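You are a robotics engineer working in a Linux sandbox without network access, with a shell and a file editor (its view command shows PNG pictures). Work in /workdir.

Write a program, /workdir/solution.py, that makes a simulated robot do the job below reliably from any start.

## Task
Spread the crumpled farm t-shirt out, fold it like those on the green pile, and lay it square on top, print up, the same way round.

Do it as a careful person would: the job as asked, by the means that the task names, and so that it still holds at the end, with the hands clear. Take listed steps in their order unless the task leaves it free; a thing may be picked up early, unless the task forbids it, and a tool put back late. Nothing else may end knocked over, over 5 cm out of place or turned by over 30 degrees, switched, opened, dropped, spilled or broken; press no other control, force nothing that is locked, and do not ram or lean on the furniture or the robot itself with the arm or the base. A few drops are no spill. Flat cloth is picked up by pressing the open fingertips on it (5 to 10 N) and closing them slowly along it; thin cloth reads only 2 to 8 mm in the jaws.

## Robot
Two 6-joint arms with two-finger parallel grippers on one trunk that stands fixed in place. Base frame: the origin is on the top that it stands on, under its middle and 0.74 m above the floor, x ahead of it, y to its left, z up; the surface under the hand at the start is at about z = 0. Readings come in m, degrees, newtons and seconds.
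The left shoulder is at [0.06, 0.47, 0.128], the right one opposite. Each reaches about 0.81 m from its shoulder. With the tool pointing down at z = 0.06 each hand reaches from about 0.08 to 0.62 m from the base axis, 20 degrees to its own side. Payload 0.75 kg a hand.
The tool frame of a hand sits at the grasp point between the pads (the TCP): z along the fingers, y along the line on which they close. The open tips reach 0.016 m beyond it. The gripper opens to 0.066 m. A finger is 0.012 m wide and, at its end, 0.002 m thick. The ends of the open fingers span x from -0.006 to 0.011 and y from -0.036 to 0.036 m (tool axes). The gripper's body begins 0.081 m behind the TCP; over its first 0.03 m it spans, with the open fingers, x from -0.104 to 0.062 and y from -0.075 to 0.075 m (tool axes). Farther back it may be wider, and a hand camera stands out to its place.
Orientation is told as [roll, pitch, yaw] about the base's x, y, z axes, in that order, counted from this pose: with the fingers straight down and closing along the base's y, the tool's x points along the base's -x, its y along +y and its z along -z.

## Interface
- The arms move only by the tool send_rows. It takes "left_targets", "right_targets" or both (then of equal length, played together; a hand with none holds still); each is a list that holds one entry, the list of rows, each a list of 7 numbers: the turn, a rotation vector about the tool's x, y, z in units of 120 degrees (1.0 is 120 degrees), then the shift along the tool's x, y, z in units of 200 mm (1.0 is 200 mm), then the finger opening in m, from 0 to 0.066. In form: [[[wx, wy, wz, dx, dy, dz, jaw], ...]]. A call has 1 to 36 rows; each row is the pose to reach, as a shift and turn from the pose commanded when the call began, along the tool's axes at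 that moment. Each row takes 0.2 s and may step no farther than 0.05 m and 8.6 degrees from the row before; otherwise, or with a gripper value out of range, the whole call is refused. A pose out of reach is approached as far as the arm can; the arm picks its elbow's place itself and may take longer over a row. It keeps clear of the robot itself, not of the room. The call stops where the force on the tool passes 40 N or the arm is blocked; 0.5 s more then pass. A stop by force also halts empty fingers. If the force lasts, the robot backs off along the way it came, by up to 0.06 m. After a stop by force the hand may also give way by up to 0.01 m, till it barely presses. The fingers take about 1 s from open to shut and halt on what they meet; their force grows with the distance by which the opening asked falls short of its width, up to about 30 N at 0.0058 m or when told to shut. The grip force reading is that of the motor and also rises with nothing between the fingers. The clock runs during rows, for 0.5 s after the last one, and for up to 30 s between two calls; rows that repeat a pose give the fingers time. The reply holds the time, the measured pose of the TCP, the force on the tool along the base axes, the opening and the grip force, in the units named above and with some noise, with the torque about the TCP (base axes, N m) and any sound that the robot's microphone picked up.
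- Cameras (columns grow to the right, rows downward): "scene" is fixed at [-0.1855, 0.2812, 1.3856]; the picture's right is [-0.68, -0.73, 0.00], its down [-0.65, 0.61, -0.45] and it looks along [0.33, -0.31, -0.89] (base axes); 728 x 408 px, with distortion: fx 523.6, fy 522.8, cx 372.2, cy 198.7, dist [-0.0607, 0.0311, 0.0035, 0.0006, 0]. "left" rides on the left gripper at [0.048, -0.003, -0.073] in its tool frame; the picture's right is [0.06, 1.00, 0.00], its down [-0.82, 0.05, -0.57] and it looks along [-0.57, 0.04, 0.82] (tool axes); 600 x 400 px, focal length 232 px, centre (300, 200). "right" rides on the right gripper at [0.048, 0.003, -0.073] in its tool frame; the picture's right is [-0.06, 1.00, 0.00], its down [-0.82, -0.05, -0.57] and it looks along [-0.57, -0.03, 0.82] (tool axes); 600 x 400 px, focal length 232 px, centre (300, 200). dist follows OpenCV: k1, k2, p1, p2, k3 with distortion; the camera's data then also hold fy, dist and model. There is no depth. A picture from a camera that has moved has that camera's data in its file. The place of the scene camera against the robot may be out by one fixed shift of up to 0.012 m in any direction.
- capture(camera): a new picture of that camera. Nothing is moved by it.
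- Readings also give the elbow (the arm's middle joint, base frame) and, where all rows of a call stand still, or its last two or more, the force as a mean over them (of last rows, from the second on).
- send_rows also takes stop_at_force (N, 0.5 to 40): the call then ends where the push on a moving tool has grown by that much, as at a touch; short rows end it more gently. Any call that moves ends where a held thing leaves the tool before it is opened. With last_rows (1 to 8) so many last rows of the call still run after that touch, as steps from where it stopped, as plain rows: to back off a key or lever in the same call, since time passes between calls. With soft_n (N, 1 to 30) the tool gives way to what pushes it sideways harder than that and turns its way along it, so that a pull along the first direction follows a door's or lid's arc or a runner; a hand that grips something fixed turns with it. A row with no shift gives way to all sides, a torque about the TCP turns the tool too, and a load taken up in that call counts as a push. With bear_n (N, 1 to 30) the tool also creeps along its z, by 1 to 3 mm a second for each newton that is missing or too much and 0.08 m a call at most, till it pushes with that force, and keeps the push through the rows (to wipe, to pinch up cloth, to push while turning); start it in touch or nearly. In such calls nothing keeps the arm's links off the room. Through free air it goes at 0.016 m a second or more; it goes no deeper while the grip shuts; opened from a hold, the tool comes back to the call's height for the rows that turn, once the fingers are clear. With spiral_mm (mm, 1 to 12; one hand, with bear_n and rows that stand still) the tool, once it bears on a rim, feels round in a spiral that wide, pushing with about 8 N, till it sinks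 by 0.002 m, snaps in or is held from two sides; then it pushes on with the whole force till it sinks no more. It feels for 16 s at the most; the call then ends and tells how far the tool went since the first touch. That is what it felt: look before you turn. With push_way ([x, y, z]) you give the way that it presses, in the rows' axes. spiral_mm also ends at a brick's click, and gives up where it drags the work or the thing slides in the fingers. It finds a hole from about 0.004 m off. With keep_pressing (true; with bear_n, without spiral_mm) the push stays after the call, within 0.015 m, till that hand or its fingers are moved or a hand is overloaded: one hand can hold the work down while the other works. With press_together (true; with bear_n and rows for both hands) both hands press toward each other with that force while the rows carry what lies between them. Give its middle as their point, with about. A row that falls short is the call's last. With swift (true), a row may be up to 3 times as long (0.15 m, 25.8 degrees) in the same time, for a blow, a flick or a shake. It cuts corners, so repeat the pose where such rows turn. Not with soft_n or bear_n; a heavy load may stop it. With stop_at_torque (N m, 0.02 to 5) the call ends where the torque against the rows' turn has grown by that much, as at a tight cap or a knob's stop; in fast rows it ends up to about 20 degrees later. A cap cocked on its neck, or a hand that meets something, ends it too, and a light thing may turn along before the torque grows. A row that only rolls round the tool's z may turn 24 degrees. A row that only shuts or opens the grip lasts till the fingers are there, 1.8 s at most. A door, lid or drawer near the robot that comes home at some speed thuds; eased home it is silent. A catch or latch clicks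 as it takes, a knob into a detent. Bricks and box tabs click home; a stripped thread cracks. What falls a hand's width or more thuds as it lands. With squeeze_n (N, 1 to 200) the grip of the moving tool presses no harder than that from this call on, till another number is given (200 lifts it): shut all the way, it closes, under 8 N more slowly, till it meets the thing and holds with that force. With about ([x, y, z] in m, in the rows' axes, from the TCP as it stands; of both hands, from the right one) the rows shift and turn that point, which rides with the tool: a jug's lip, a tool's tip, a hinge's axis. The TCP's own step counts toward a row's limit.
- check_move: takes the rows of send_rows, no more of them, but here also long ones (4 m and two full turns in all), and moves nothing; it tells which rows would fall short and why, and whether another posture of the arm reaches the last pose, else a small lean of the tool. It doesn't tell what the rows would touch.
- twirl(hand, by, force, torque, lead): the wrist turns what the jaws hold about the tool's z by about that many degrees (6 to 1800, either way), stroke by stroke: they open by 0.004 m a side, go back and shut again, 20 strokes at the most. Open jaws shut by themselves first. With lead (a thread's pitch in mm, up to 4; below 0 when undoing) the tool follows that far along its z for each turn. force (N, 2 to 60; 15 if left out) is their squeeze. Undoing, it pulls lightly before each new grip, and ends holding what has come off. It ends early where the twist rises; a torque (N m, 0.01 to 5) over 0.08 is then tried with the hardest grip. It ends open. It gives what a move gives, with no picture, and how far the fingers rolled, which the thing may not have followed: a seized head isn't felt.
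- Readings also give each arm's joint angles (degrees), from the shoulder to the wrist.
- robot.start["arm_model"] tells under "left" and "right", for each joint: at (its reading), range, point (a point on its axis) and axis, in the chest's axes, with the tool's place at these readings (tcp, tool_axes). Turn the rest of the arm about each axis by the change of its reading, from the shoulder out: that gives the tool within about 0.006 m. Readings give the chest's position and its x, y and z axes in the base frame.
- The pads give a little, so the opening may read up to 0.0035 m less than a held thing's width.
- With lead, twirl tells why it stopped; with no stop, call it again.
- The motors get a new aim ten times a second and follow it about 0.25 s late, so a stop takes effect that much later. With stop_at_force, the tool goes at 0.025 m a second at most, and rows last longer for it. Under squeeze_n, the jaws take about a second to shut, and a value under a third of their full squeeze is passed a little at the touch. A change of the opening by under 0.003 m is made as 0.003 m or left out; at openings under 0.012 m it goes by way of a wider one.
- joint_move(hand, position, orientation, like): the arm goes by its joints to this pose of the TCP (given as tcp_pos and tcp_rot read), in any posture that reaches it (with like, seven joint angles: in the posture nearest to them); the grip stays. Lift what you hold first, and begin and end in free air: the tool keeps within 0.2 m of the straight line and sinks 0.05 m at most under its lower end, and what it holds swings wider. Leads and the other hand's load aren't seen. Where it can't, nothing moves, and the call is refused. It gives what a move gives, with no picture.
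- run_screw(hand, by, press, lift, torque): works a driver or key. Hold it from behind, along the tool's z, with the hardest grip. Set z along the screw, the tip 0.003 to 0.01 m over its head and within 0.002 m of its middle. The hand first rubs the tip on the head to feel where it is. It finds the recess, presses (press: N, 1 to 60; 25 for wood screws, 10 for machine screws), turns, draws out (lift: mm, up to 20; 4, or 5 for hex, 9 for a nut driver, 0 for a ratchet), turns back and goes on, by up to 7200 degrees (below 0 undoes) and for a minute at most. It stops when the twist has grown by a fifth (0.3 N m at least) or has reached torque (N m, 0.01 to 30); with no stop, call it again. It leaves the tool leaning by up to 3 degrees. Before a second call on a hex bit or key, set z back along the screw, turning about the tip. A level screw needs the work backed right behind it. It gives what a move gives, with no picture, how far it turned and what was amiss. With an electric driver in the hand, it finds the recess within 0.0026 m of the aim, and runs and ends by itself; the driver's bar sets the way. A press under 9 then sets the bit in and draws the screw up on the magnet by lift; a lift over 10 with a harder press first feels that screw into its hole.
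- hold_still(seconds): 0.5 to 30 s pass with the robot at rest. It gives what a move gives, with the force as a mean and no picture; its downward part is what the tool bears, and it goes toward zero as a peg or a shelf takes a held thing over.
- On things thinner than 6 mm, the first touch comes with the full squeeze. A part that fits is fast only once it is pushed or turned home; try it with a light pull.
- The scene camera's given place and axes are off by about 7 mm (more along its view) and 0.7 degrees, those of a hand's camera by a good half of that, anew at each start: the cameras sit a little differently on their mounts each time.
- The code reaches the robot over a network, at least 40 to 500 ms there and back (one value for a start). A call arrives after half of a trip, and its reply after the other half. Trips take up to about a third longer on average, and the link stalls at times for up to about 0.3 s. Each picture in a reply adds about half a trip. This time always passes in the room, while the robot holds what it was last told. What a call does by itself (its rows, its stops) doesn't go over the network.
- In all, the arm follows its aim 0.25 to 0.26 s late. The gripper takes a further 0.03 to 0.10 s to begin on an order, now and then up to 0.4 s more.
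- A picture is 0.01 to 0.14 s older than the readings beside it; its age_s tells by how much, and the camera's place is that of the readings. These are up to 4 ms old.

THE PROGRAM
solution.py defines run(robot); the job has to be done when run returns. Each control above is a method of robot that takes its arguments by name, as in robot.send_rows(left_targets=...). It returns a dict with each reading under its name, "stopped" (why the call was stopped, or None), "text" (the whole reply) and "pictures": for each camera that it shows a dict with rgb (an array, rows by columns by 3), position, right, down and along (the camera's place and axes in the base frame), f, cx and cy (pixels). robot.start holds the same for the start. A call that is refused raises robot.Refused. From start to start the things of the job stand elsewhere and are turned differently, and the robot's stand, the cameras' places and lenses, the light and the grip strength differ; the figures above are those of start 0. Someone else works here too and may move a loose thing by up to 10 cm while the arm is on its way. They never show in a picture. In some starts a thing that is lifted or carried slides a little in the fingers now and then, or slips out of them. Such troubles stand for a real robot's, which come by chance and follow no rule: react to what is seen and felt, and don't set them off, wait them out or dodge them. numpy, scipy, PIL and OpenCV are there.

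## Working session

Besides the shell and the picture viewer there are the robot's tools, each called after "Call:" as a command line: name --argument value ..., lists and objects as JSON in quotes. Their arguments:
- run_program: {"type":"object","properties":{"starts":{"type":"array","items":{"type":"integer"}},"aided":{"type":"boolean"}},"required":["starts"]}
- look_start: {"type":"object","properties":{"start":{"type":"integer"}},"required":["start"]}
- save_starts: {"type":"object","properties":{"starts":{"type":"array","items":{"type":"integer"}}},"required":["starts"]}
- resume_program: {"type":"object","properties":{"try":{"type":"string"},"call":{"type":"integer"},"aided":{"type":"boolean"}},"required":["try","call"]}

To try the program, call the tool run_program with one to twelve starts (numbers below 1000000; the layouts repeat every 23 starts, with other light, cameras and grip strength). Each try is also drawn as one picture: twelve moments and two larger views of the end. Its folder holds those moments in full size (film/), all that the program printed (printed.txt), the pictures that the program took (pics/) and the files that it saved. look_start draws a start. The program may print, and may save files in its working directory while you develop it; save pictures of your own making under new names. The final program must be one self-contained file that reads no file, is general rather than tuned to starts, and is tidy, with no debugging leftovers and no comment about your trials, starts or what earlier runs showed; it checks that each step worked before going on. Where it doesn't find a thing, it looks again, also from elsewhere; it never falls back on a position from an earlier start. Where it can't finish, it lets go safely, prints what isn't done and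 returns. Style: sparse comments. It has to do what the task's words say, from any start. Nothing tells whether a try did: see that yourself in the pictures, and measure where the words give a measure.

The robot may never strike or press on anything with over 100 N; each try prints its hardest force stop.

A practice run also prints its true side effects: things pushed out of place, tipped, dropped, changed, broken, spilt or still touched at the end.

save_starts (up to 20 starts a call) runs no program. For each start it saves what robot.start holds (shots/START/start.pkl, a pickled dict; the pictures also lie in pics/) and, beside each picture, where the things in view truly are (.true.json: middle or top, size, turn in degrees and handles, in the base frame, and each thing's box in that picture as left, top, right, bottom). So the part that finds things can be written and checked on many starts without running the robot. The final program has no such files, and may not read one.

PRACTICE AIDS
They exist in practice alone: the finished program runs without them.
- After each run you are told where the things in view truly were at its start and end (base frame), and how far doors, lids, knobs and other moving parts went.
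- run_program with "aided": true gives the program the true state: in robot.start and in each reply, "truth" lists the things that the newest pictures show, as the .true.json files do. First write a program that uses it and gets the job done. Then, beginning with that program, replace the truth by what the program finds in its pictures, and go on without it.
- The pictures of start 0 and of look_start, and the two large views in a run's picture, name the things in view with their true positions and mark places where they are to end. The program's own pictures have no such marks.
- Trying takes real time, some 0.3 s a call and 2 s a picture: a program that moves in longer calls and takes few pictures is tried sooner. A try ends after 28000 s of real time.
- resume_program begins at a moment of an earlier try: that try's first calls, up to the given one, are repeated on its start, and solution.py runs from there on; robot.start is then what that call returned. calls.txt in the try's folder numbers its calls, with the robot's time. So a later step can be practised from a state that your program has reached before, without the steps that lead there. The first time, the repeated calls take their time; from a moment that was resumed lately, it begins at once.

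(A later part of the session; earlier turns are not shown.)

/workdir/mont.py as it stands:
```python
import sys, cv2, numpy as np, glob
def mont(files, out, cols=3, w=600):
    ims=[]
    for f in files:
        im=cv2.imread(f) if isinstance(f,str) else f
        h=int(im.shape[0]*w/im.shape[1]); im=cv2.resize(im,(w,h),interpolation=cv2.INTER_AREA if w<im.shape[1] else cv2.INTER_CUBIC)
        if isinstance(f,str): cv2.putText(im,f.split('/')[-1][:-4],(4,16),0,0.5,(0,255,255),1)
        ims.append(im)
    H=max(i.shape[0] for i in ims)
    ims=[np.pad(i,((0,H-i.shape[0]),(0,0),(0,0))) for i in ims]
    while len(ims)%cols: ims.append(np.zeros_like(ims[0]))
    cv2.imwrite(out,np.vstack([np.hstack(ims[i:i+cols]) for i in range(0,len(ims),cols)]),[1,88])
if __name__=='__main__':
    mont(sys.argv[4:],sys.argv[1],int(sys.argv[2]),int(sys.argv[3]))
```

```bash
cd /workdir && cat dev/e7.py
```

```text
MID = 0.15
HALF = 0.092
SIDE_OF = {"left": 1, "right": -1}

def shirt_mask(W, z=0.004):
    W.look(z)
    m = W.view.cloth & ~W.pile
    lab, n = ndimage.label(grown(grown(m, -0.003), 0.003))
    return lab == 1 + np.argmax(np.bincount(lab.ravel())[1:])

def mark(W, name, extra=(), lines=()):
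    snap(W.view, name, [], list(lines) + [np.array([t[0], t[0] + 0.04 * t[1]]) for t in extra])

def boxline(f, half):
    return f.table(np.array([[1, 1], [1, -1], [-1, -1], [-1, 1], [1, 1]]) * half)

def tip_grip(W, h, t, inset=0.013, opening=0.045, yaw=None, slack=45):
    yaw = heading(t[1]) if yaw is None else yaw
    for s in (slack, 90):
        g = W.grip(h, t[0] + inset * t[1], [yaw, yaw + 180], s, opening)
        if g.room > 0.002: break
    return g

def edge_grip(W, h, edge, inward, yaws, bite=0.017, opening=0.036, slack=0, dip=0):
    return W.grip(h, edge + (bite - opening / 2) * inward, yaws, slack, opening, opening / 2 * inward, dip * inward)

def pinch_sides(W, edges, yaw, thick=0.0, **k):
    A = W.arms
    inward = unit(edges["left"] - edges["right"])
    yaws = [heading(inward) - 90 + yaw]
    r = W.pinch(edge_grip(W, "right", edges["right"], inward, yaws, **k), thick)
    if length(edges["left"] - edges["right"]) < 0.25:
        p = A.aim["right"]
        A.go({"right": pose(p[:2] - 0.005 * inward, p[2] + 0.004, lean=max(p[LEAN], 28))})
    return length(W.pinch(edge_grip(W, "left", edges["left"], -inward, yaws, **k), thick) - r)

def pair(x, d, y=MID):
    return {h: np.array([x, y + s * d / 2]) for h, s in SIDE_OF.items()}

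def both(W, places, z, **k):
    return {h: W.at(h, places[h], z, **{n: v[h] if isinstance(v, dict) else v for n, v in k.items()}) for h in HANDS}

def stretch_lay(W, tl, tr, d, top):
    A = W.arms
    W.pinch(tip_grip(W, "right", tr)); W.pinch(tip_grip(W, "left", tl))
    yaw = {"left": np.clip(A.aim["left"][YAW], -110, 20), "right": np.clip(A.aim["right"][YAW], 40, 130)}
    A.go({h: W.drawn_back(h, 0.12) for h in HANDS}, both(W, pair(0.25, d, 0.14), 0.39, lean=20, yaw=yaw))
    while d < top:
        d += 0.02
        A.go(both(W, pair(0.25, d, 0.14), 0.39))
        F = (A.now["right_force"][1] - A.now["left_force"][1]) / 2
        if F > 5.2:
            d -= 0.02
            break
    log(f"   STRETCH d={d:.3f}")
    A.go(both(W, pair(0.16, d, 0.14), 0.39), {"left": pose(), "rows": 4}, *W.lay(pair(0.16, d, 0.14), pair(0.46, d, 0.14), 0.28), step=0.033)
    W.let_go(HANDS); W.park()

def hem_lay(W, cl, cr):
    A = W.arms
    up = -left_of(unit(cl - cr))
    pinch_sides(W, {"left": cl + 0.014 * up, "right": cr + 0.014 * up}, 180, slack=8)
    d, x0, x1 = 0.292, 0.065, 0.515
    half = {"left": -90, "right": 90}
    A.go({h: pose(z=0.12) for h in HANDS}, both(W, pair(0.25, d), 0.475, lean=20, side=0, yaw=half))
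    hang = [both(W, pair(x0, d), 0.475), {"left": pose(), "rows": 4}]
    legs = W.lay(pair(x0, d), pair(x1, d), 0.41, yaw={h: ([0.87, 1], [half[h], 0.1 * half[h]]) for h in HANDS})
    if V["lay"] == 1:
        A.go(both(W, pair(0.08, d), 0.475), both(W, pair(0.12, d), 0.39), both(W, pair(0.34, d), 0.385), both(W, pair(0.3, d), 0.49))
    if V["lay"] == 2:
        A.go(*hang, step=0.033)
        A.go(*legs, step=0.11, swift=True)
    else:
        A.go(*hang, *legs, step=0.033)
    W.let_go(HANDS, 0.03, {h: [0, 0.012 * s] for h, s in SIDE_OF.items()}); W.park()

def draw_out(W, g):
    A = W.arms
    W.pinch(g)
    a, b = np.array([0.35, 0.52]), np.array([0.35, -0.02])
    legs = W.lay({"left": a}, {"left": b}, 0.48, lean={"left": ([0, 1], [50, 0])})
    A.go({"left": W.drawn_back("left", 0.15)}, {"left": W.at("left", (0.33, 0.33), 0.45, lean=30, yaw=-40)}, {"left": W.at("left", a, 0.58, lean=60)}, {"left": pose(), "rows": 5}, *legs, step=0.042)
    W.let_go(["left"]); W.park()
    T = tips(shirt_mask(W))
    tr, tl = min(T, key=lambda t: length(t[0] - b)), max(T, key=lambda t: length(t[0] - b))
    mark(W, "line", [tl, tr])
    stretch_lay(W, tl, tr, min(length(tl[0] - tr[0]) - 0.01, 0.48), 0.53)

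def spread(W):
    shapes = FoldedShapes()
    for k in range(8):
        try:
            m = shirt_mask(W); T = tips(m); ring = outline(m)
            frame, fit = fit_flat(m, range(160, 201, 10))
            q, C, clear = shapes.fit(m)
            log("state", round(fit, 2), round(frame.angle), round(q, 2), clear, (W.view.orange & m).sum())
            first = lobes(m)
            if fit > 0.77 and abs(wrap(frame.angle - 180)) < 20:
                mark(W, "flat", [], [frame.table(np.vstack([SHIRT, SHIRT[:1]]))])
                if (W.view.orange & m).sum() < 30: return frame
                first = [min(T, key=lambda t: length(t[0] - frame.table(CORNERS[3])))]
            elif q > 0.82:
                near = [min(T, key=lambda t: length(t[0] - c)) for c in C]
                err = np.array([length(t[0] - c) for t, c in zip(near, C)])
                edge = np.linspace(near[0][0], near[1][0], 9)
                straight = cKDTree(ring).query(edge)[0].max() < 0.025 and 0.26 < length(edge[0] - edge[-1]) < 0.35
                log("err", np.round(err, 3), straight)
                two = HEM if clear[HEM].all() and err[HEM].max() < 0.04 and straight else SLEEVES if clear[SLEEVES].all() and err[SLEEVES].max() < 0.07 else None
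                if two:
                    tl, tr = sorted([near[i] for i in two], key=lambda t: -t[0][1])
                    mark(W, "laid", [tl, tr], shapes.parts)
                    hem_lay(W, tl[0], tr[0]) if two is HEM else stretch_lay(W, tl, tr, 0.43, 0.465)
                    continue
                first = [near[i] for i in (2, 3, 0, 1) if clear[i] and err[i] < 0.03] + first
            t = next(t for t in first if tip_grip(W, "left", t).room > 0)
            mark(W, "heap", [t])
            draw_out(W, tip_grip(W, "left", t))
        except Trouble as e:
            log("trouble", e)
            W.let_go(HANDS); W.park()

def outermost(frame, m, side, u0, u1, slant=0.0):
    uv = frame.own(outline(m)); uv = uv[(uv[:, 0] > u0) & (uv[:, 0] < u1)]
    return uv[(side * uv[:, 1] + slant * uv[:, 0]).argmax()]

def safely(W, f, *a, **k):
    try:
        f(W, *a, **k)
        return True
    except Trouble as e:
        log("trouble", e); W.let_go(HANDS); W.park()

def untuck(W, frame, side, uv):
    A, h = W.arms, "left"
    out = side * frame.across
    missing = 0.245 - abs(uv[1])
    g = tip_grip(W, h, (frame.table(uv), -out), inset=0.009, opening=0.034, slack=16)
    W.pinch(g)
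    A.go({h: W.at(h, g.xy - 0.02 * out, missing + 0.045)}, {h: pose(), "rows": 4}, {h: W.at(h, g.xy - 0.03 * out, missing + 0.005)},
         {h: W.at(h, g.xy - (0.03 + missing) * out, 0.034)}, step=0.025)
    W.let_go([h], 0.03); W.park([h])

def pull_out(W, frame, side, uv):
    A, h = W.arms, "left"
    out = side * frame.across
    g = tip_grip(W, h, (frame.table(uv), -out), inset=0.009, opening=0.034, slack=16)
    W.pinch(g)
    goal = frame.table([uv[0], side * np.interp(uv[0], [0.26, 0.33, 0.36], [0.2, 0.24, 0.21])])
    A.go({h: W.at(h, (g.xy + goal) / 2, 0.055)}, {h: W.at(h, goal, 0.04)}, {h: W.at(h, goal, 0.026)}, step=0.025)
    W.let_go([h], 0.03, {h: 0.008 * out}); W.park([h])

def sleeves(W, frame):
    m = shirt_mask(W)
    for side in (1, -1):
        uv = outermost(frame, m, side, 0.27, 0.37)
        log("sleeve", side, uv.round(3))
        if abs(uv[1]) < 0.185:
            uv = outermost(frame, m, side, 0.3, 0.33)
            safely(W, untuck, frame, side, uv)
            m = shirt_mask(W); mark(W, "untuck")
            uv = outermost(frame, m, side, 0.27, 0.37)
        if abs(uv[1]) < 0.218:
            safely(W, pull_out, frame, side, uv)
            m = shirt_mask(W); mark(W, "pull")
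    frame, fit = fit_flat(m, [frame.angle]); log("FLAT", round(fit, 2))
    return frame

def turn_over(W, g, end, roll=0):
    A, h = W.arms, "left"
    W.pinch(g)
    way, reach = unit(end - g.xy), length(end - g.xy)
    out = outward(h, g.xy + W.shift[h])
    first = g.pose[LEAN] * out + g.pose[SIDE] * left_of(out)
    legs = []
    for a in np.radians(np.arange(30, 181, 30)):
        t = (1 - np.cos(a)) / 2
        legs.append({h: W.at(h, g.xy + t * reach * way, 0.02 + 0.012 * t + 0.4 * reach * np.sin(a), yaw=g.yaw + t * roll,
                             toward=(1 - t) * first - t * (0 if roll else 40) * way)})
    A.go(*legs, step=0.03)
    W.let_go([h], 0.026, {h: (0.006 if roll else 0.022) * way}); W.park([h])

def side_folds(W, frame):
    box = [frame.table([[0, -HALF], [0.43, -HALF], [0.43, HALF], [0, HALF], [0, -HALF]])]
    m = shirt_mask(W)
    for side in (1, -1):
        out = side * frame.across
        for part in ("sleeve", "hem", "rest", "rest"):
            uv = outermost(frame, m, side, *{"sleeve": (0.27, 0.37), "hem": (-0.03, 0.08, -0.6), "rest": (-0.03, 0.42)}[part])
            v = abs(uv[1]); log("   side", side, part, uv.round(3))
            if v < HALF + (0.022 if part == "rest" else 0.012): continue
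            roll = 0
            if part == "hem" and V["corner"]:
                g = edge_grip(W, "left", frame.table(uv) - 0.012 * out, frame.along, [frame.angle - 270], slack=24)
                end = frame.table([0.017, side * (2 * HALF - 0.156 + 0.012)])
                if side < 0: roll = 180
            elif part == "hem":
                g = tip_grip(W, "left", (frame.table(uv), unit(frame.along - out)), inset=0.01, opening=0.034, yaw=frame.angle + 90, slack=32)
                end = frame.table([0.008, side * (2 * HALF - 0.156 + 0.008)])
            else:
                g = tip_grip(W, "left", (frame.table(uv), -out), inset=0.009, opening=0.034, slack=16)
                end = frame.table([uv[0], side * (2 * HALF - v + 0.009)])
            safely(W, turn_over, g, end, roll)
            m = shirt_mask(W); mark(W, "fold", [], box)

def side_edges(m, box, u):
    uv = box.own(outline(m)); band = uv[abs(uv[:, 0] - u) < 0.008]
    return {h: box.table([u, np.median(band[s * band[:, 1] > 0, 1])]) for h, s in SIDE_OF.items()}

def half_fold(W):
    A = W.arms
    m = shirt_mask(W, 0.007); box, half = fit_box(m)
    uv = box.own(outline(m)); neck = uv[:, 0].min()
    log("STRIP", box.origin.round(3), round(box.angle, 1), (2 * half).round(3), neck.round(3))
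    GAP = 0.042
    d = pinch_sides(W, side_edges(m, box, neck + GAP), 180 if V["roll"] else 0, 0.006, bite=0.018, slack=8, dip=4) + 0.006
    def line(u): return {h: box.table([u, s * d / 2]) for h, s in SIDE_OF.items()}
    turn = {h: -s * V["roll"] for h, s in SIDE_OF.items()}
    A.go(both(W, line(neck + GAP + 0.02), 0.1, lean=28), both(W, line(neck + GAP), 0.255, yaw={h: box.angle + 90 * turn[h] for h in HANDS}, lean=30, side=0), step=0.03)
    m = shirt_mask(W); uv = box.own(GRID[m]); hem = np.percentile(uv[abs(uv[:, 1]) < 0.06, 0], 99.5)
    mark(W, "lifted", [], [boxline(box, half), box.table([[hem, -0.1], [hem, 0.1]])])
    end = hem - GAP + V["over"]
    A.go(*W.lay(line(neck + GAP), line(end), 0.255, 0.042, yaw={h: ([0.3, 1], [box.angle + 90 * turn[h], box.angle]) for h in HANDS})[1:], step=0.025)
    W.let_go(HANDS, 0.03, {h: 0.012 * s * box.across for h, s in SIDE_OF.items()}); W.park()
    m = shirt_mask(W, 0.012); box, half = fit_box(m)
    log("PACKET", box.origin.round(3), round(box.angle, 1), (2 * half).round(3))
    mark(W, "half", [], [boxline(box, half)])

def transfer(W):
    A = W.arms
    m = shirt_mask(W, 0.012); box, half = fit_box(m)
    pm = View(W.view.pic, 0.04).cloth & View(W.view.pic, 0.004).cloth & W.pile
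    pile, size = fit_box(pm)
    log("PILE", pile.origin.round(3), round(pile.angle, 1), (2 * size).round(3))
    way = 1 if V["end"] else -1
    u = half[0] - 0.04 if way > 0 else 0.024 - half[0]
    d = pinch_sides(W, side_edges(m, box, u), 0, 0.016, bite=0.024, opening=0.038, slack=8, dip=14) + 0.004
    for h in HANDS: A.picture(h)
    def line(f, u): return {h: f.table([u, s * d / 2]) for h, s in SIDE_OF.items()}
    hang = half[0] + abs(u)
    u0 = max(-way * (half[0] - 0.012), 0.075 - pile.origin[0])
    high = 0.042 + hang + 0.05
    A.go(both(W, line(box, u - way * 0.03), 0.13, lean=28), both(W, line(box, -way * (half[0] - 0.02)), hang + 0.02), both(W, line(box, -way * (half[0] - 0.02)), high), step=0.03)
    mark_view(W, "hang")
    lean = {"left": 40, "right": -15}
    A.go(both(W, line(Frame([pile.origin[0] + 0.03, pile.origin[1]], pile.angle), max(u0, 0)), high, yaw=pile.angle, lean=lean, side=0), both(W, line(pile, u0), high), {"left": pose(), "rows": 5}, step=0.03)
    mark_view(W, "over")
    A.go(*W.lay(line(pile, u0), line(pile, u), 0.042 + hang + 0.005, 0.074), step=0.022)
    for h in HANDS: A.picture(h)
    W.let_go(HANDS, 0.034, {h: 0.012 * s * pile.across for h, s in SIDE_OF.items()})
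    A.go({h: pose(z=0.16) for h in HANDS}, anyway=True); W.park()
    W.look(0.055); mark(W, "done", [], [boxline(pile, size)])

def mark_view(W, name):
    cv2.imwrite(f"t_{name}.jpg", W.arms.picture("scene")["rgb"][..., ::-1])

V = {}
def run(robot):
    robot = Spy(robot)
    W = Worker(robot); A = W.arms
    pm = [m for m in W.view.pieces() if GRID[m][:, 1].mean() < -0.1][0]
    W.pile = grown(pm, 0.006)
    k = variant(robot)
    V.update(lay=k % 3, corner=k // 3 % 2, roll=int(k % 4 != 3), end=k // 6 % 2); V["over"] = 0.008 if V["end"] else 0.024
    log("variant", k, V)
    frame = spread(W)
    if frame:
        frame = sleeves(W, frame)
        side_folds(W, frame)
        (safely(W, half_fold) or safely(W, half_fold)) and (safely(W, transfer) or safely(W, transfer))
```

```bash
cd /workdir; cat dev/fake.py; cat /tmp/t5.py; cat setvar.py; cat util.py
```

```text
# kinematic dry run: checks row limits and clearances, replays start pictures
import sys, os, pickle, numpy as np
sys.path.insert(0,'/workdir'); os.makedirs('/tmp/t',exist_ok=True); os.chdir('/tmp/t')
import solution as S
from scipy.spatial.transform import Rotation as Rot
class Fake:
    class Refused(Exception): pass
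    def __init__(s,st,pics=None):
        import json
        s.start=pickle.load(open(f'/workdir/shots/{st}/start.pkl','rb')); s.start['truth']=json.load(open(f'/workdir/shots/{st}/pics/000_scene.true.json'))['things']
        s.r=dict(s.start); s.pics=pics or []; s.cur=s.start['pictures']['scene']; s.wall=0.6+[t for t in s.start['truth'] if t['name'].startswith('folded')][0]['centre'][0]-0.153
        s.P={h:(np.array(s.r[h+'_tcp_pos']),Rot.from_euler('xyz',s.r[h+'_tcp_rot'],degrees=True).as_matrix()@S.FINGERS_DOWN) for h in S.HANDS}
    def capture(s,camera):
        if camera=='scene' and s.pics: s.cur=s.pics.pop(0)
        if camera=='scene': return {'pictures':{camera:s.cur}}
        p,R=s.P[camera]; import cv2
        pic=dict(position=p+R@[0.048,0,-0.073],right=R@[0,1.,0],down=R@[-0.82,0,-0.57],along=R@[-0.57,0,0.82],f=232.,cx=300.,cy=200.)
        u,v=np.meshgrid(np.arange(600),np.arange(400)); d=pic['along']+((u-300)/232)[...,None]*pic['right']+((v-200)/232)[...,None]*pic['down']
        P=pic['position']+d*((0.004-pic['position'][2])/np.minimum(d[...,2],-1e-3))[...,None]; uv=S.project(s.cur,P).clip(-9,9999).astype(np.float32)
        pic['rgb']=cv2.remap(s.cur['rgb'],uv[...,0],uv[...,1],1); return {'pictures':{camera:pic}}
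    def par(s,h):
        a=S.Arms.__new__(S.Arms); a.now={h+'_tcp_pos':s.P[h][0],h+'_tcp_rot':Rot.from_matrix(s.P[h][1]@S.FINGERS_DOWN).as_euler('xyz',degrees=True),h+'_grip_width':0}
        return a.measured(h)
    def hold_still(s,seconds): return s.r
    def send_rows(s,**k):
        hs=[h for h in S.HANDS if h+'_targets' in k]; n=len(k[hs[0]+'_targets'][0]); assert n<=36
        P0=dict(s.P); worst=(9,); f=3 if k.get('swift') else 1; s.r=dict(s.r)
        for i in range(n):
            for h in hs:
                row=np.array(k[h+'_targets'][0][i]); p=P0[h][0]+P0[h][1]@row[3:6]*0.2; R=P0[h][1]@Rot.from_rotvec(row[:3]*np.radians(120)).as_matrix()
                assert np.linalg.norm(p-s.P[h][0])<=0.05*f and np.degrees(Rot.from_matrix(s.P[h][1].T@R).magnitude())<=8.6*f,(i,h)
                s.P[h]=(p,R); s.r[h+'_grip_width']=max(row[6],0.002)
            for h in hs: worst=min(worst,(round(float(S.clearance(h,s.par(h),s.wall,s.par(S.OTHER[h]))),3),h,i,s.par(h).round(2).tolist()))
        for h in hs:
            s.r[h+'_tcp_pos']=s.P[h][0].round(4).tolist(); s.r[h+'_tcp_rot']=Rot.from_matrix(s.P[h][1]@S.FINGERS_DOWN).as_euler('xyz',degrees=True).round(1).tolist()
        s.r['clock']=round(s.r['clock']+0.2*n+0.8,1)
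        if worst[0]<0.006 or os.environ.get('V'): print('t',s.r['clock'],'rows',n,'tight',worst)
        s.r['stopped']=None
        return s.r
import sys,glob; sys.path.insert(0,'/workdir/dev'); sys.path.insert(0,'/workdir')
from fake import *
import util,time
P={r['n']:util.load(p) for r,p in util.scenes('/workdir/runs/009_start10')}
f=Fake(10); f.pics=[P[k] for k in (1,1,10,32,45,56,56,56,56,65,76,84,92,92,92,92,92,92,92)]
S.run(f); print(f.r['clock'])
import sys,pickle,re
T=[pickle.load(open(f'/workdir/shots/{s}/start.pkl','rb'))['left_tcp_pos'] for s in sys.argv[1:]]
s=open('dev/dbg.py').read().split('\n_STARTS')[0]
s+=f'\n_STARTS = {T}\ndef variant(robot):\n    return int(length(np.array(_STARTS) - robot.start["left_tcp_pos"]).argmin())\n\n'
open('dev/dbg.py','w').write(s)
import pickle, json, numpy as np, cv2
def project(p, P):
    P=np.asarray(P,float); d=P-np.asarray(p['position'])
    z=d@np.asarray(p['along']); x=d@np.asarray(p['right'])/z; y=d@np.asarray(p['down'])/z
    if 'dist' in p:
        k1,k2,p1,p2,k3=p['dist']; r=x*x+y*y; g=1+k1*r+k2*r*r+k3*r**3
        x,y=x*g+2*p1*x*y+p2*(r+2*x*x), y*g+p1*(r+2*y*y)+2*p2*x*y
    return np.stack([p['f']*x+p['cx'],p.get('fy',p['f'])*y+p['cy']],-1)
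def top(p,z=0,x0=-0.15,x1=0.7,y0=-0.7,y1=0.7,res=0.001,grid=True):
    xs=np.arange(x1,x0,-res); ys=np.arange(y1,y0,-res)
    X,Y=np.meshgrid(xs,ys,indexing='ij')
    uv=project(p,np.stack([X,Y,np.full_like(X,z)],-1)).astype(np.float32)
    im=cv2.remap(p['rgb'][:,:,::-1].copy(),uv[...,0],uv[...,1],cv2.INTER_CUBIC)
    if grid:
        for x in np.arange(np.ceil(x0*10)/10,x1,0.1):
            r=int((x1-x)/res); im[min(r,len(im)-1),::4]=(255,0,0); cv2.putText(im,f'{x:.1f}',(0,r),0,0.45,(0,255,255),1)
        for y in np.arange(np.ceil(y0*10)/10,y1,0.1):
            c=int((y1-y)/res); im[::4,min(c,im.shape[1]-1)]=(255,0,0); cv2.putText(im,f'{y:.1f}',(c,12),0,0.45,(0,255,255),1)
    return im
def load(png):
    p=json.load(open(png[:-4]+'.json')); p={k:(np.array(v) if isinstance(v,list) else v) for k,v in p.items()}
    p['rgb']=cv2.imread(png)[:,:,::-1].copy(); return p
def scenes(d):
    """(rec, png) for each scene capture of a run"""
    import glob
    recs=[r for r in json.load(open(d+'/recs.json')) if r['cam']=='scene']
    pngs=sorted(glob.glob(d+'/pics/*_scene.png'))
    return list(zip(recs,pngs[len(pngs)-len(recs):]))
```

```bash
cd /workdir && ls runs/ | tail -14; ls runs/012_start2 runs/012_start2/film; cat runs/012_start2/printed.txt | head; cut -c1-260 runs/012_start2/log.txt | tail -50
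```

```text
010_start0
011_start3
012_start0
012_start1
012_start10
012_start13
012_start15
012_start17
012_start2
012_start3
012_start4
012_start5
012_start6
012_start9
runs/012_start2:
calls.txt
film
film.png
log.txt
pics
printed.txt
recs.json
s01_heap.jpg
s02_line.jpg
s03_laid.jpg
s04_laid.jpg
s05_flat.jpg
s06_fold.jpg
s07_fold.jpg
s08_fold.jpg
s09_fold.jpg
s10_lifted.jpg
s11_half.jpg
s12_done.jpg
solution.py
t_hang.jpg
t_over.jpg

runs/012_start2/film:
00_0s.png
01_15s.png
02_35s.png
03_61s.png
04_91s.png
05_116s.png
06_128s.png
07_154s.png
08_191s.png
09_224s.png
10_251s.png
11_277s.png
#91 pic scene t=None ([[0.585, 0.178, 0.022], [0.542, 0.127, 0.013], [0.262, 0.181, 0.027], [0.247, 0.112, 0.031]], [0.159, 0.148, 0.002], 0.41, 0.04)
STRIP [0.346 0.143] -0.7 [0.396 0.149] -0.208
   grip right [0.18, 0.079, 0.018, 179.263, 3.9, 0.888, 0.0] 0.028
#92 send_rows t=203.1 wall=1035 stop=None [] | r p=[0.1998, 0.082, 0.0603] r=[-3.2, 1.0, 178.6] F=[-0.2, -0.4, 1.4] w=0.0355 g=0.1 
#93 pic right t=None ([[0.585, 0.178, 0.022], [0.542, 0.127, 0.013], [0.262, 0.181, 0.027], [0.247, 0.112, 0.031]], [0.159, 0.148, 0.002], 0.41, 0.04)
   sight right [0.014 0.004] [0.01 0.  ] 1.0 811.0
#94 send_rows t=204.4 wall=1039 stop=None [] | r p=[0.2005, 0.0827, 0.023] r=[-3.2, 1.0, 178.9] F=[-0.1, 0.5, 1.3] w=0.0355 g=0.0 
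#95 send_rows t=208.0 wall=1069 stop=None ['bear_n', 'push_way', 'squeeze_n'] | r p=[0.2031, 0.1007, 0.0114] r=[-3.7, 0.8, 179.1] F=[-2.2, -8.3, 6.4] w=0.0034 g=31.5 
#96 send_rows t=209.2 wall=1079 stop=None [] | r p=[0.1984, 0.0989, 0.0098] r=[-27.0, 6.0, 178.0] F=[-0.6, 2.2, 6.1] w=0.0034 g=31.6 
   grip left [0.181, 0.217, 0.018, -180.737, -4.183, -15.953, 0.0] 0.019
#97 send_rows t=215.1 wall=1121 stop=None [] | l p=[0.1997, 0.217, 0.0661] r=[4.1, -15.5, 179.1] F=[-0.4, -0.8, 0.7] w=0.0347 g=0.0 
#98 pic left t=None ([[0.585, 0.178, 0.022], [0.542, 0.127, 0.013], [0.263, 0.184, 0.027], [0.248, 0.116, 0.032]], [0.16, 0.151, 0.002], 0.4, 0.04)
   sight left [ 0.014 -0.002] [0.    0.008] 0.98 978.0
#99 send_rows t=216.3 wall=1133 stop=None [] | l p=[0.1961, 0.222, 0.0275] r=[4.3, -15.5, 178.3] F=[-0.1, -0.9, 1.8] w=0.0347 g=0.0 
#100 send_rows t=220.0 wall=1160 stop=None ['bear_n', 'push_way', 'squeeze_n'] | l p=[0.198, 0.2084, 0.0199] r=[3.8, -15.8, 179.0] F=[-1.4, 4.8, 8.2] w=0.0035 g=28.3 
#101 send_rows t=224.2 wall=1195 stop=None [] | l p=[0.1951, 0.2089, 0.2443] r=[28.9, -41.4, -102.3] F=[1.3, -1.3, -2.5] w=0.0034 g=28.5 | r p=[0.2039, 0.0965, 0.2357] r=[-8.4, -26.6, 91.9] F=[0.0, 0.8, -1.5] w=0.0034 g=31.6 
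#102 pic scene t=None ([[0.396, 0.17, 0.018], [0.402, 0.1, 0.015], [0.223, 0.173, 0.114], [0.255, 0.186, 0.085]], [0.164, 0.146, 0.234], 0.26, 0.26)
#103 send_rows t=228.4 wall=1231 stop=None [] | l p=[0.3063, 0.2075, 0.0399] r=[-18.7, -17.8, 1.1] F=[-1.5, 3.0, -0.3] w=0.0034 g=27.2 | r p=[0.3149, 0.0941, 0.0385] r=[26.7, -12.7, -2.6] F=[0.1, 0.7, 1.0] w=0.0034 g=31.2 
#104 send_rows t=234.6 wall=1272 stop=None [] | l p=[0.3021, 0.2214, 0.0758] r=[-17.9, -17.4, 1.6] F=[0.1, 0.8, -2.0] w=0.0302 g=0.0 | r p=[0.3127, 0.0746, 0.0613] r=[25.2, -11.8, -2.9] F=[1.2, 1.5, -1.0] w=0.0302 g=0.0 
#105 send_rows t=237.8 wall=1276 stop=None [] | l p=[0.2681, 0.5485, 0.1944] r=[-0.7, 0.5, 19.9] F=[-1.8, -0.9, -2.1] w=0.0302 g=0.1 | r p=[0.3064, -0.4477, 0.1938] r=[-0.1, 0.4, 4.9] F=[1.2, 0.3, -1.2] w=0.0302 g=0.1 
#106 pic scene t=None ([[0.395, 0.17, 0.017], [0.401, 0.095, 0.018], [0.305, 0.13, 0.008], [0.268, 0.2, 0.01]], [0.351, 0.154, 0.021], 0.3, 0.055)
PACKET [0.281 0.15 ] 10.4 [0.217 0.212]
#107 pic scene t=None ([[0.395, 0.17, 0.017], [0.401, 0.095, 0.018], [0.305, 0.13, 0.008], [0.268, 0.2, 0.01]], [0.351, 0.154, 0.021], 0.3, 0.055)
PILE [ 0.187 -0.232] 1.0 [0.211 0.176]
   grip right [0.213, 0.05, 0.018, 10.41, 12.235, 6.806, 0.0] 0.07
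#108 send_rows t=241.6 wall=1280 stop=None [] | r p=[0.2398, 0.0478, 0.0666] r=[12.2, -0.6, 10.6] F=[-1.9, -4.8, -0.1] w=0.0363 g=0.1 
#109 pic right t=None ([[0.395, 0.17, 0.017], [0.401, 0.095, 0.018], [0.305, 0.13, 0.008], [0.268, 0.2, 0.01]], [0.351, 0.154, 0.021], 0.3, 0.055)
   sight right [0.024 0.004] [-0.016 -0.014] 0.98 1232.0
#110 send_rows t=242.8 wall=1285 stop=None [] | r p=[0.223, 0.0398, 0.0318] r=[12.7, -0.3, 10.3] F=[-0.3, 2.2, 1.5] w=0.0363 g=0.0 
#111 send_rows t=246.4 wall=1310 stop=None ['bear_n', 'push_way', 'squeeze_n'] | r p=[0.2212, 0.0579, 0.0099] r=[13.5, -0.1, 10.1] F=[-0.9, -5.3, 7.3] w=0.0022 g=32.6 
#112 send_rows t=247.5 wall=1317 stop=None [] | r p=[0.2175, 0.0575, 0.0083] r=[27.3, -7.0, 8.9] F=[0.2, 4.8, 5.1] w=0.0022 g=32.0 
   grip left [0.183, 0.214, 0.018, 10.41, 13.292, -4.396, 0.0] 0.044
#113 send_rows t=249.9 wall=1332 stop=None [] | l p=[0.2012, 0.2215, 0.0767] r=[-14.3, -0.7, 10.4] F=[1.1, -0.3, 2.4] w=0.0373 g=0.0 
#114 pic left t=None ([[0.395, 0.17, 0.016], [0.4, 0.091, 0.019], [0.305, 0.132, 0.007], [0.268, 0.201, 0.01]], [0.351, 0.153, 0.02], 0.29, 0.052)
   sight left [0.014 0.006] [ 0.    -0.002] 0.99 953.0
#115 send_rows t=251.2 wall=1341 stop=None [] | l p=[0.1957, 0.2218, 0.0391] r=[-14.4, -0.2, 10.9] F=[0.7, 0.8, 1.9] w=0.0373 g=0.1 
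#116 send_rows t=254.8 wall=1377 stop=None ['bear_n', 'push_way', 'squeeze_n'] | l p=[0.198, 0.203, 0.0214] r=[-14.4, 0.2, 10.8] F=[-1.0, 3.0, 7.2] w=0.0032 g=32.2 
#117 pic left t=None ([[0.395, 0.17, 0.016], [0.4, 0.091, 0.019], [0.305, 0.132, 0.007], [0.268, 0.201, 0.01]], [0.351, 0.154, 0.02], 0.29, 0.049)
#118 pic right t=None ([[0.395, 0.17, 0.016], [0.4, 0.091, 0.019], [0.305, 0.132, 0.007], [0.268, 0.201, 0.01]], [0.351, 0.154, 0.02], 0.29, 0.049)
#119 send_rows t=258.6 wall=1413 stop=None [] | l p=[0.3662, 0.2359, 0.2738] r=[-23.5, -14.6, 13.1] F=[-2.0, 1.1, -2.7] w=0.003 g=31.8 | r p=[0.3861, 0.0944, 0.2546] r=[40.4, -23.2, 2.4] F=[0.9, 1.6, -1.8] w=0.0021 g=32.2 
#120 pic scene t=None ([[0.394, 0.223, 0.02], [0.432, 0.067, 0.075], [0.391, 0.161, 0.125], [0.361, 0.263, 0.146]], [0.426, 0.185, 0.119], 0.16, 0.279)
#121 send_rows t=263.6 wall=1450 stop=None [] | l p=[0.3008, -0.1621, 0.26] r=[-52.1, -16.3, 8.5] F=[3.6, -9.3, 1.6] w=0.003 g=32.2 | r p=[0.2914, -0.3047, 0.2819] r=[-9.0, 12.2, -0.1] F=[2.3, 1.6, 2.2] w=0.0019 g=31.9 
#122 pic scene t=None ([[0.348, -0.184, 0.017], [0.295, -0.368, 0.088], [0.287, -0.264, 0.12], [0.305, -0.147, 0.128]], [0.335, -0.233, 0.107], 0.15, 0.277)
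#123 send_rows t=267.8 wall=1488 stop=None [] | l p=[0.1206, -0.1561, 0.0654] r=[-43.0, -3.6, 2.3] F=[1.1, 6.3, 1.1] w=0.003 g=32.3 | r p=[0.1134, -0.3098, 0.0724] r=[-18.4, 5.2, 0.0] F=[0.9, -0.5, 0.8] w=0.0019 g=32.4 
#124 pic left t=None ([[0.342, -0.192, 0.056], [0.253, -0.375, 0.007], [0.238, -0.255, 0.048], [0.234, -0.144, 0.043]], [0.282, -0.237, 0.057], 0.31, 0.082)
#125 pic right t=None ([[0.342, -0.192, 0.055], [0.253, -0.375, 0.007], [0.238, -0.255, 0.048], [0.234, -0.144, 0.043]], [0.282, -0.237, 0.056], 0.31, 0.082)
#126 send_rows t=270.9 wall=1532 stop=None [] | l p=[0.1184, -0.1404, 0.0962] r=[-42.3, -3.5, 2.2] F=[0.7, -5.6, -0.3] w=0.0339 g=0.1 | r p=[0.1124, -0.3226, 0.1114] r=[-19.0, 5.5, -0.1] F=[-0.7, -0.6, -2.4] w=0.0339 g=0.1 
#127 send_rows t=272.0 wall=1535 stop=None [] | l p=[0.1182, -0.1382, 0.1338] r=[-41.2, -3.4, 2.2] F=[-0.4, 0.4, -2.7] w=0.0339 g=0.1 | r p=[0.1125, -0.3212, 0.1547] r=[-26.6, 8.0, -1.1] F=[-0.4, -0.9, -1.0] w=0.0339 g=0.0 
#128 send_rows t=276.3 wall=1538 stop=None [] | l p=[0.2683, 0.5474, 0.1938] r=[-0.6, 0.6, 19.9] F=[-1.7, -1.5, -2.3] w=0.0339 g=0.1 | r p=[0.3043, -0.4498, 0.1956] r=[-0.2, 4.3, 4.8] F=[-2.5, 1.0, -2.0] w=0.0339 g=0.0 
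#129 pic scene t=None ([[0.343, -0.191, 0.055], [0.254, -0.375, 0.007], [0.238, -0.254, 0.047], [0.234, -0.143, 0.043]], [0.282, -0.237, 0.055], 0.32, 0.082)
```

View /workdir/start0/pics/000_scene.png

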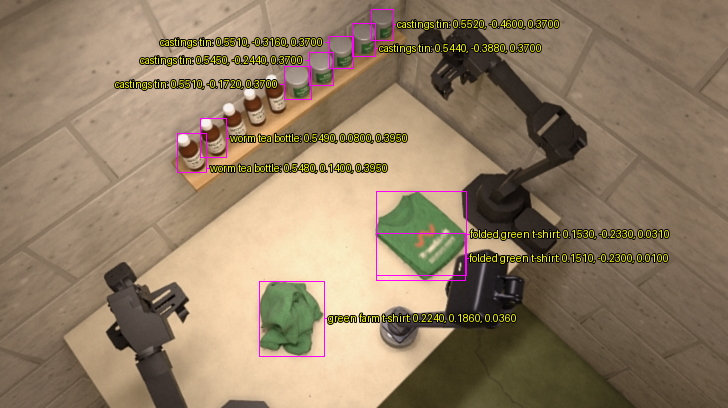

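```bash
cd /workdir && mkdir -p v && python3 sheet.py v/a.jpg 6 310 - $(for s in 0 2 5 10; do ls runs/012_start$s/s*_flat.jpg | tail -1; ls runs/012_start$s/s*_fold.jpg | sed -n '1p;2p;$p'; ls runs/012_start$s/s*_half.jpg | tail -1;  ls runs/012_start$s/s*_done.jpg | tail -1; done) && cat sheet.py
```

```text
import sys, glob, cv2, numpy as np, re
from mont import mont
# sheet.py out cols width crop(r0,r1,c0,c1 or -) files...
out,cols,w,crop=sys.argv[1:5]; ims=[]
for f in sys.argv[5:]:
    im=cv2.imread(f)
    if im is None: im=np.zeros((660,940,3),np.uint8)
    if crop!='-':
        r0,r1,c0,c1=map(int,crop.split(',')); im=im[r0:r1,c0:c1]
    h=int(im.shape[0]*int(w)/im.shape[1]); im=cv2.resize(im,(int(w),h),interpolation=cv2.INTER_AREA)
    m=re.search(r'start(\d+)',f); cv2.putText(im,(m.group(1) if m else '')+' '+f.split('/')[-1][:-4],(3,14),0,0.5,(0,0,160),1); ims.append(im)
mont(ims,out,int(cols),int(w))ls: cannot access 'runs/012_start10/s*_half.jpg': No such file or directory
ls: cannot access 'runs/012_start10/s*_done.jpg': No such file or directory
```

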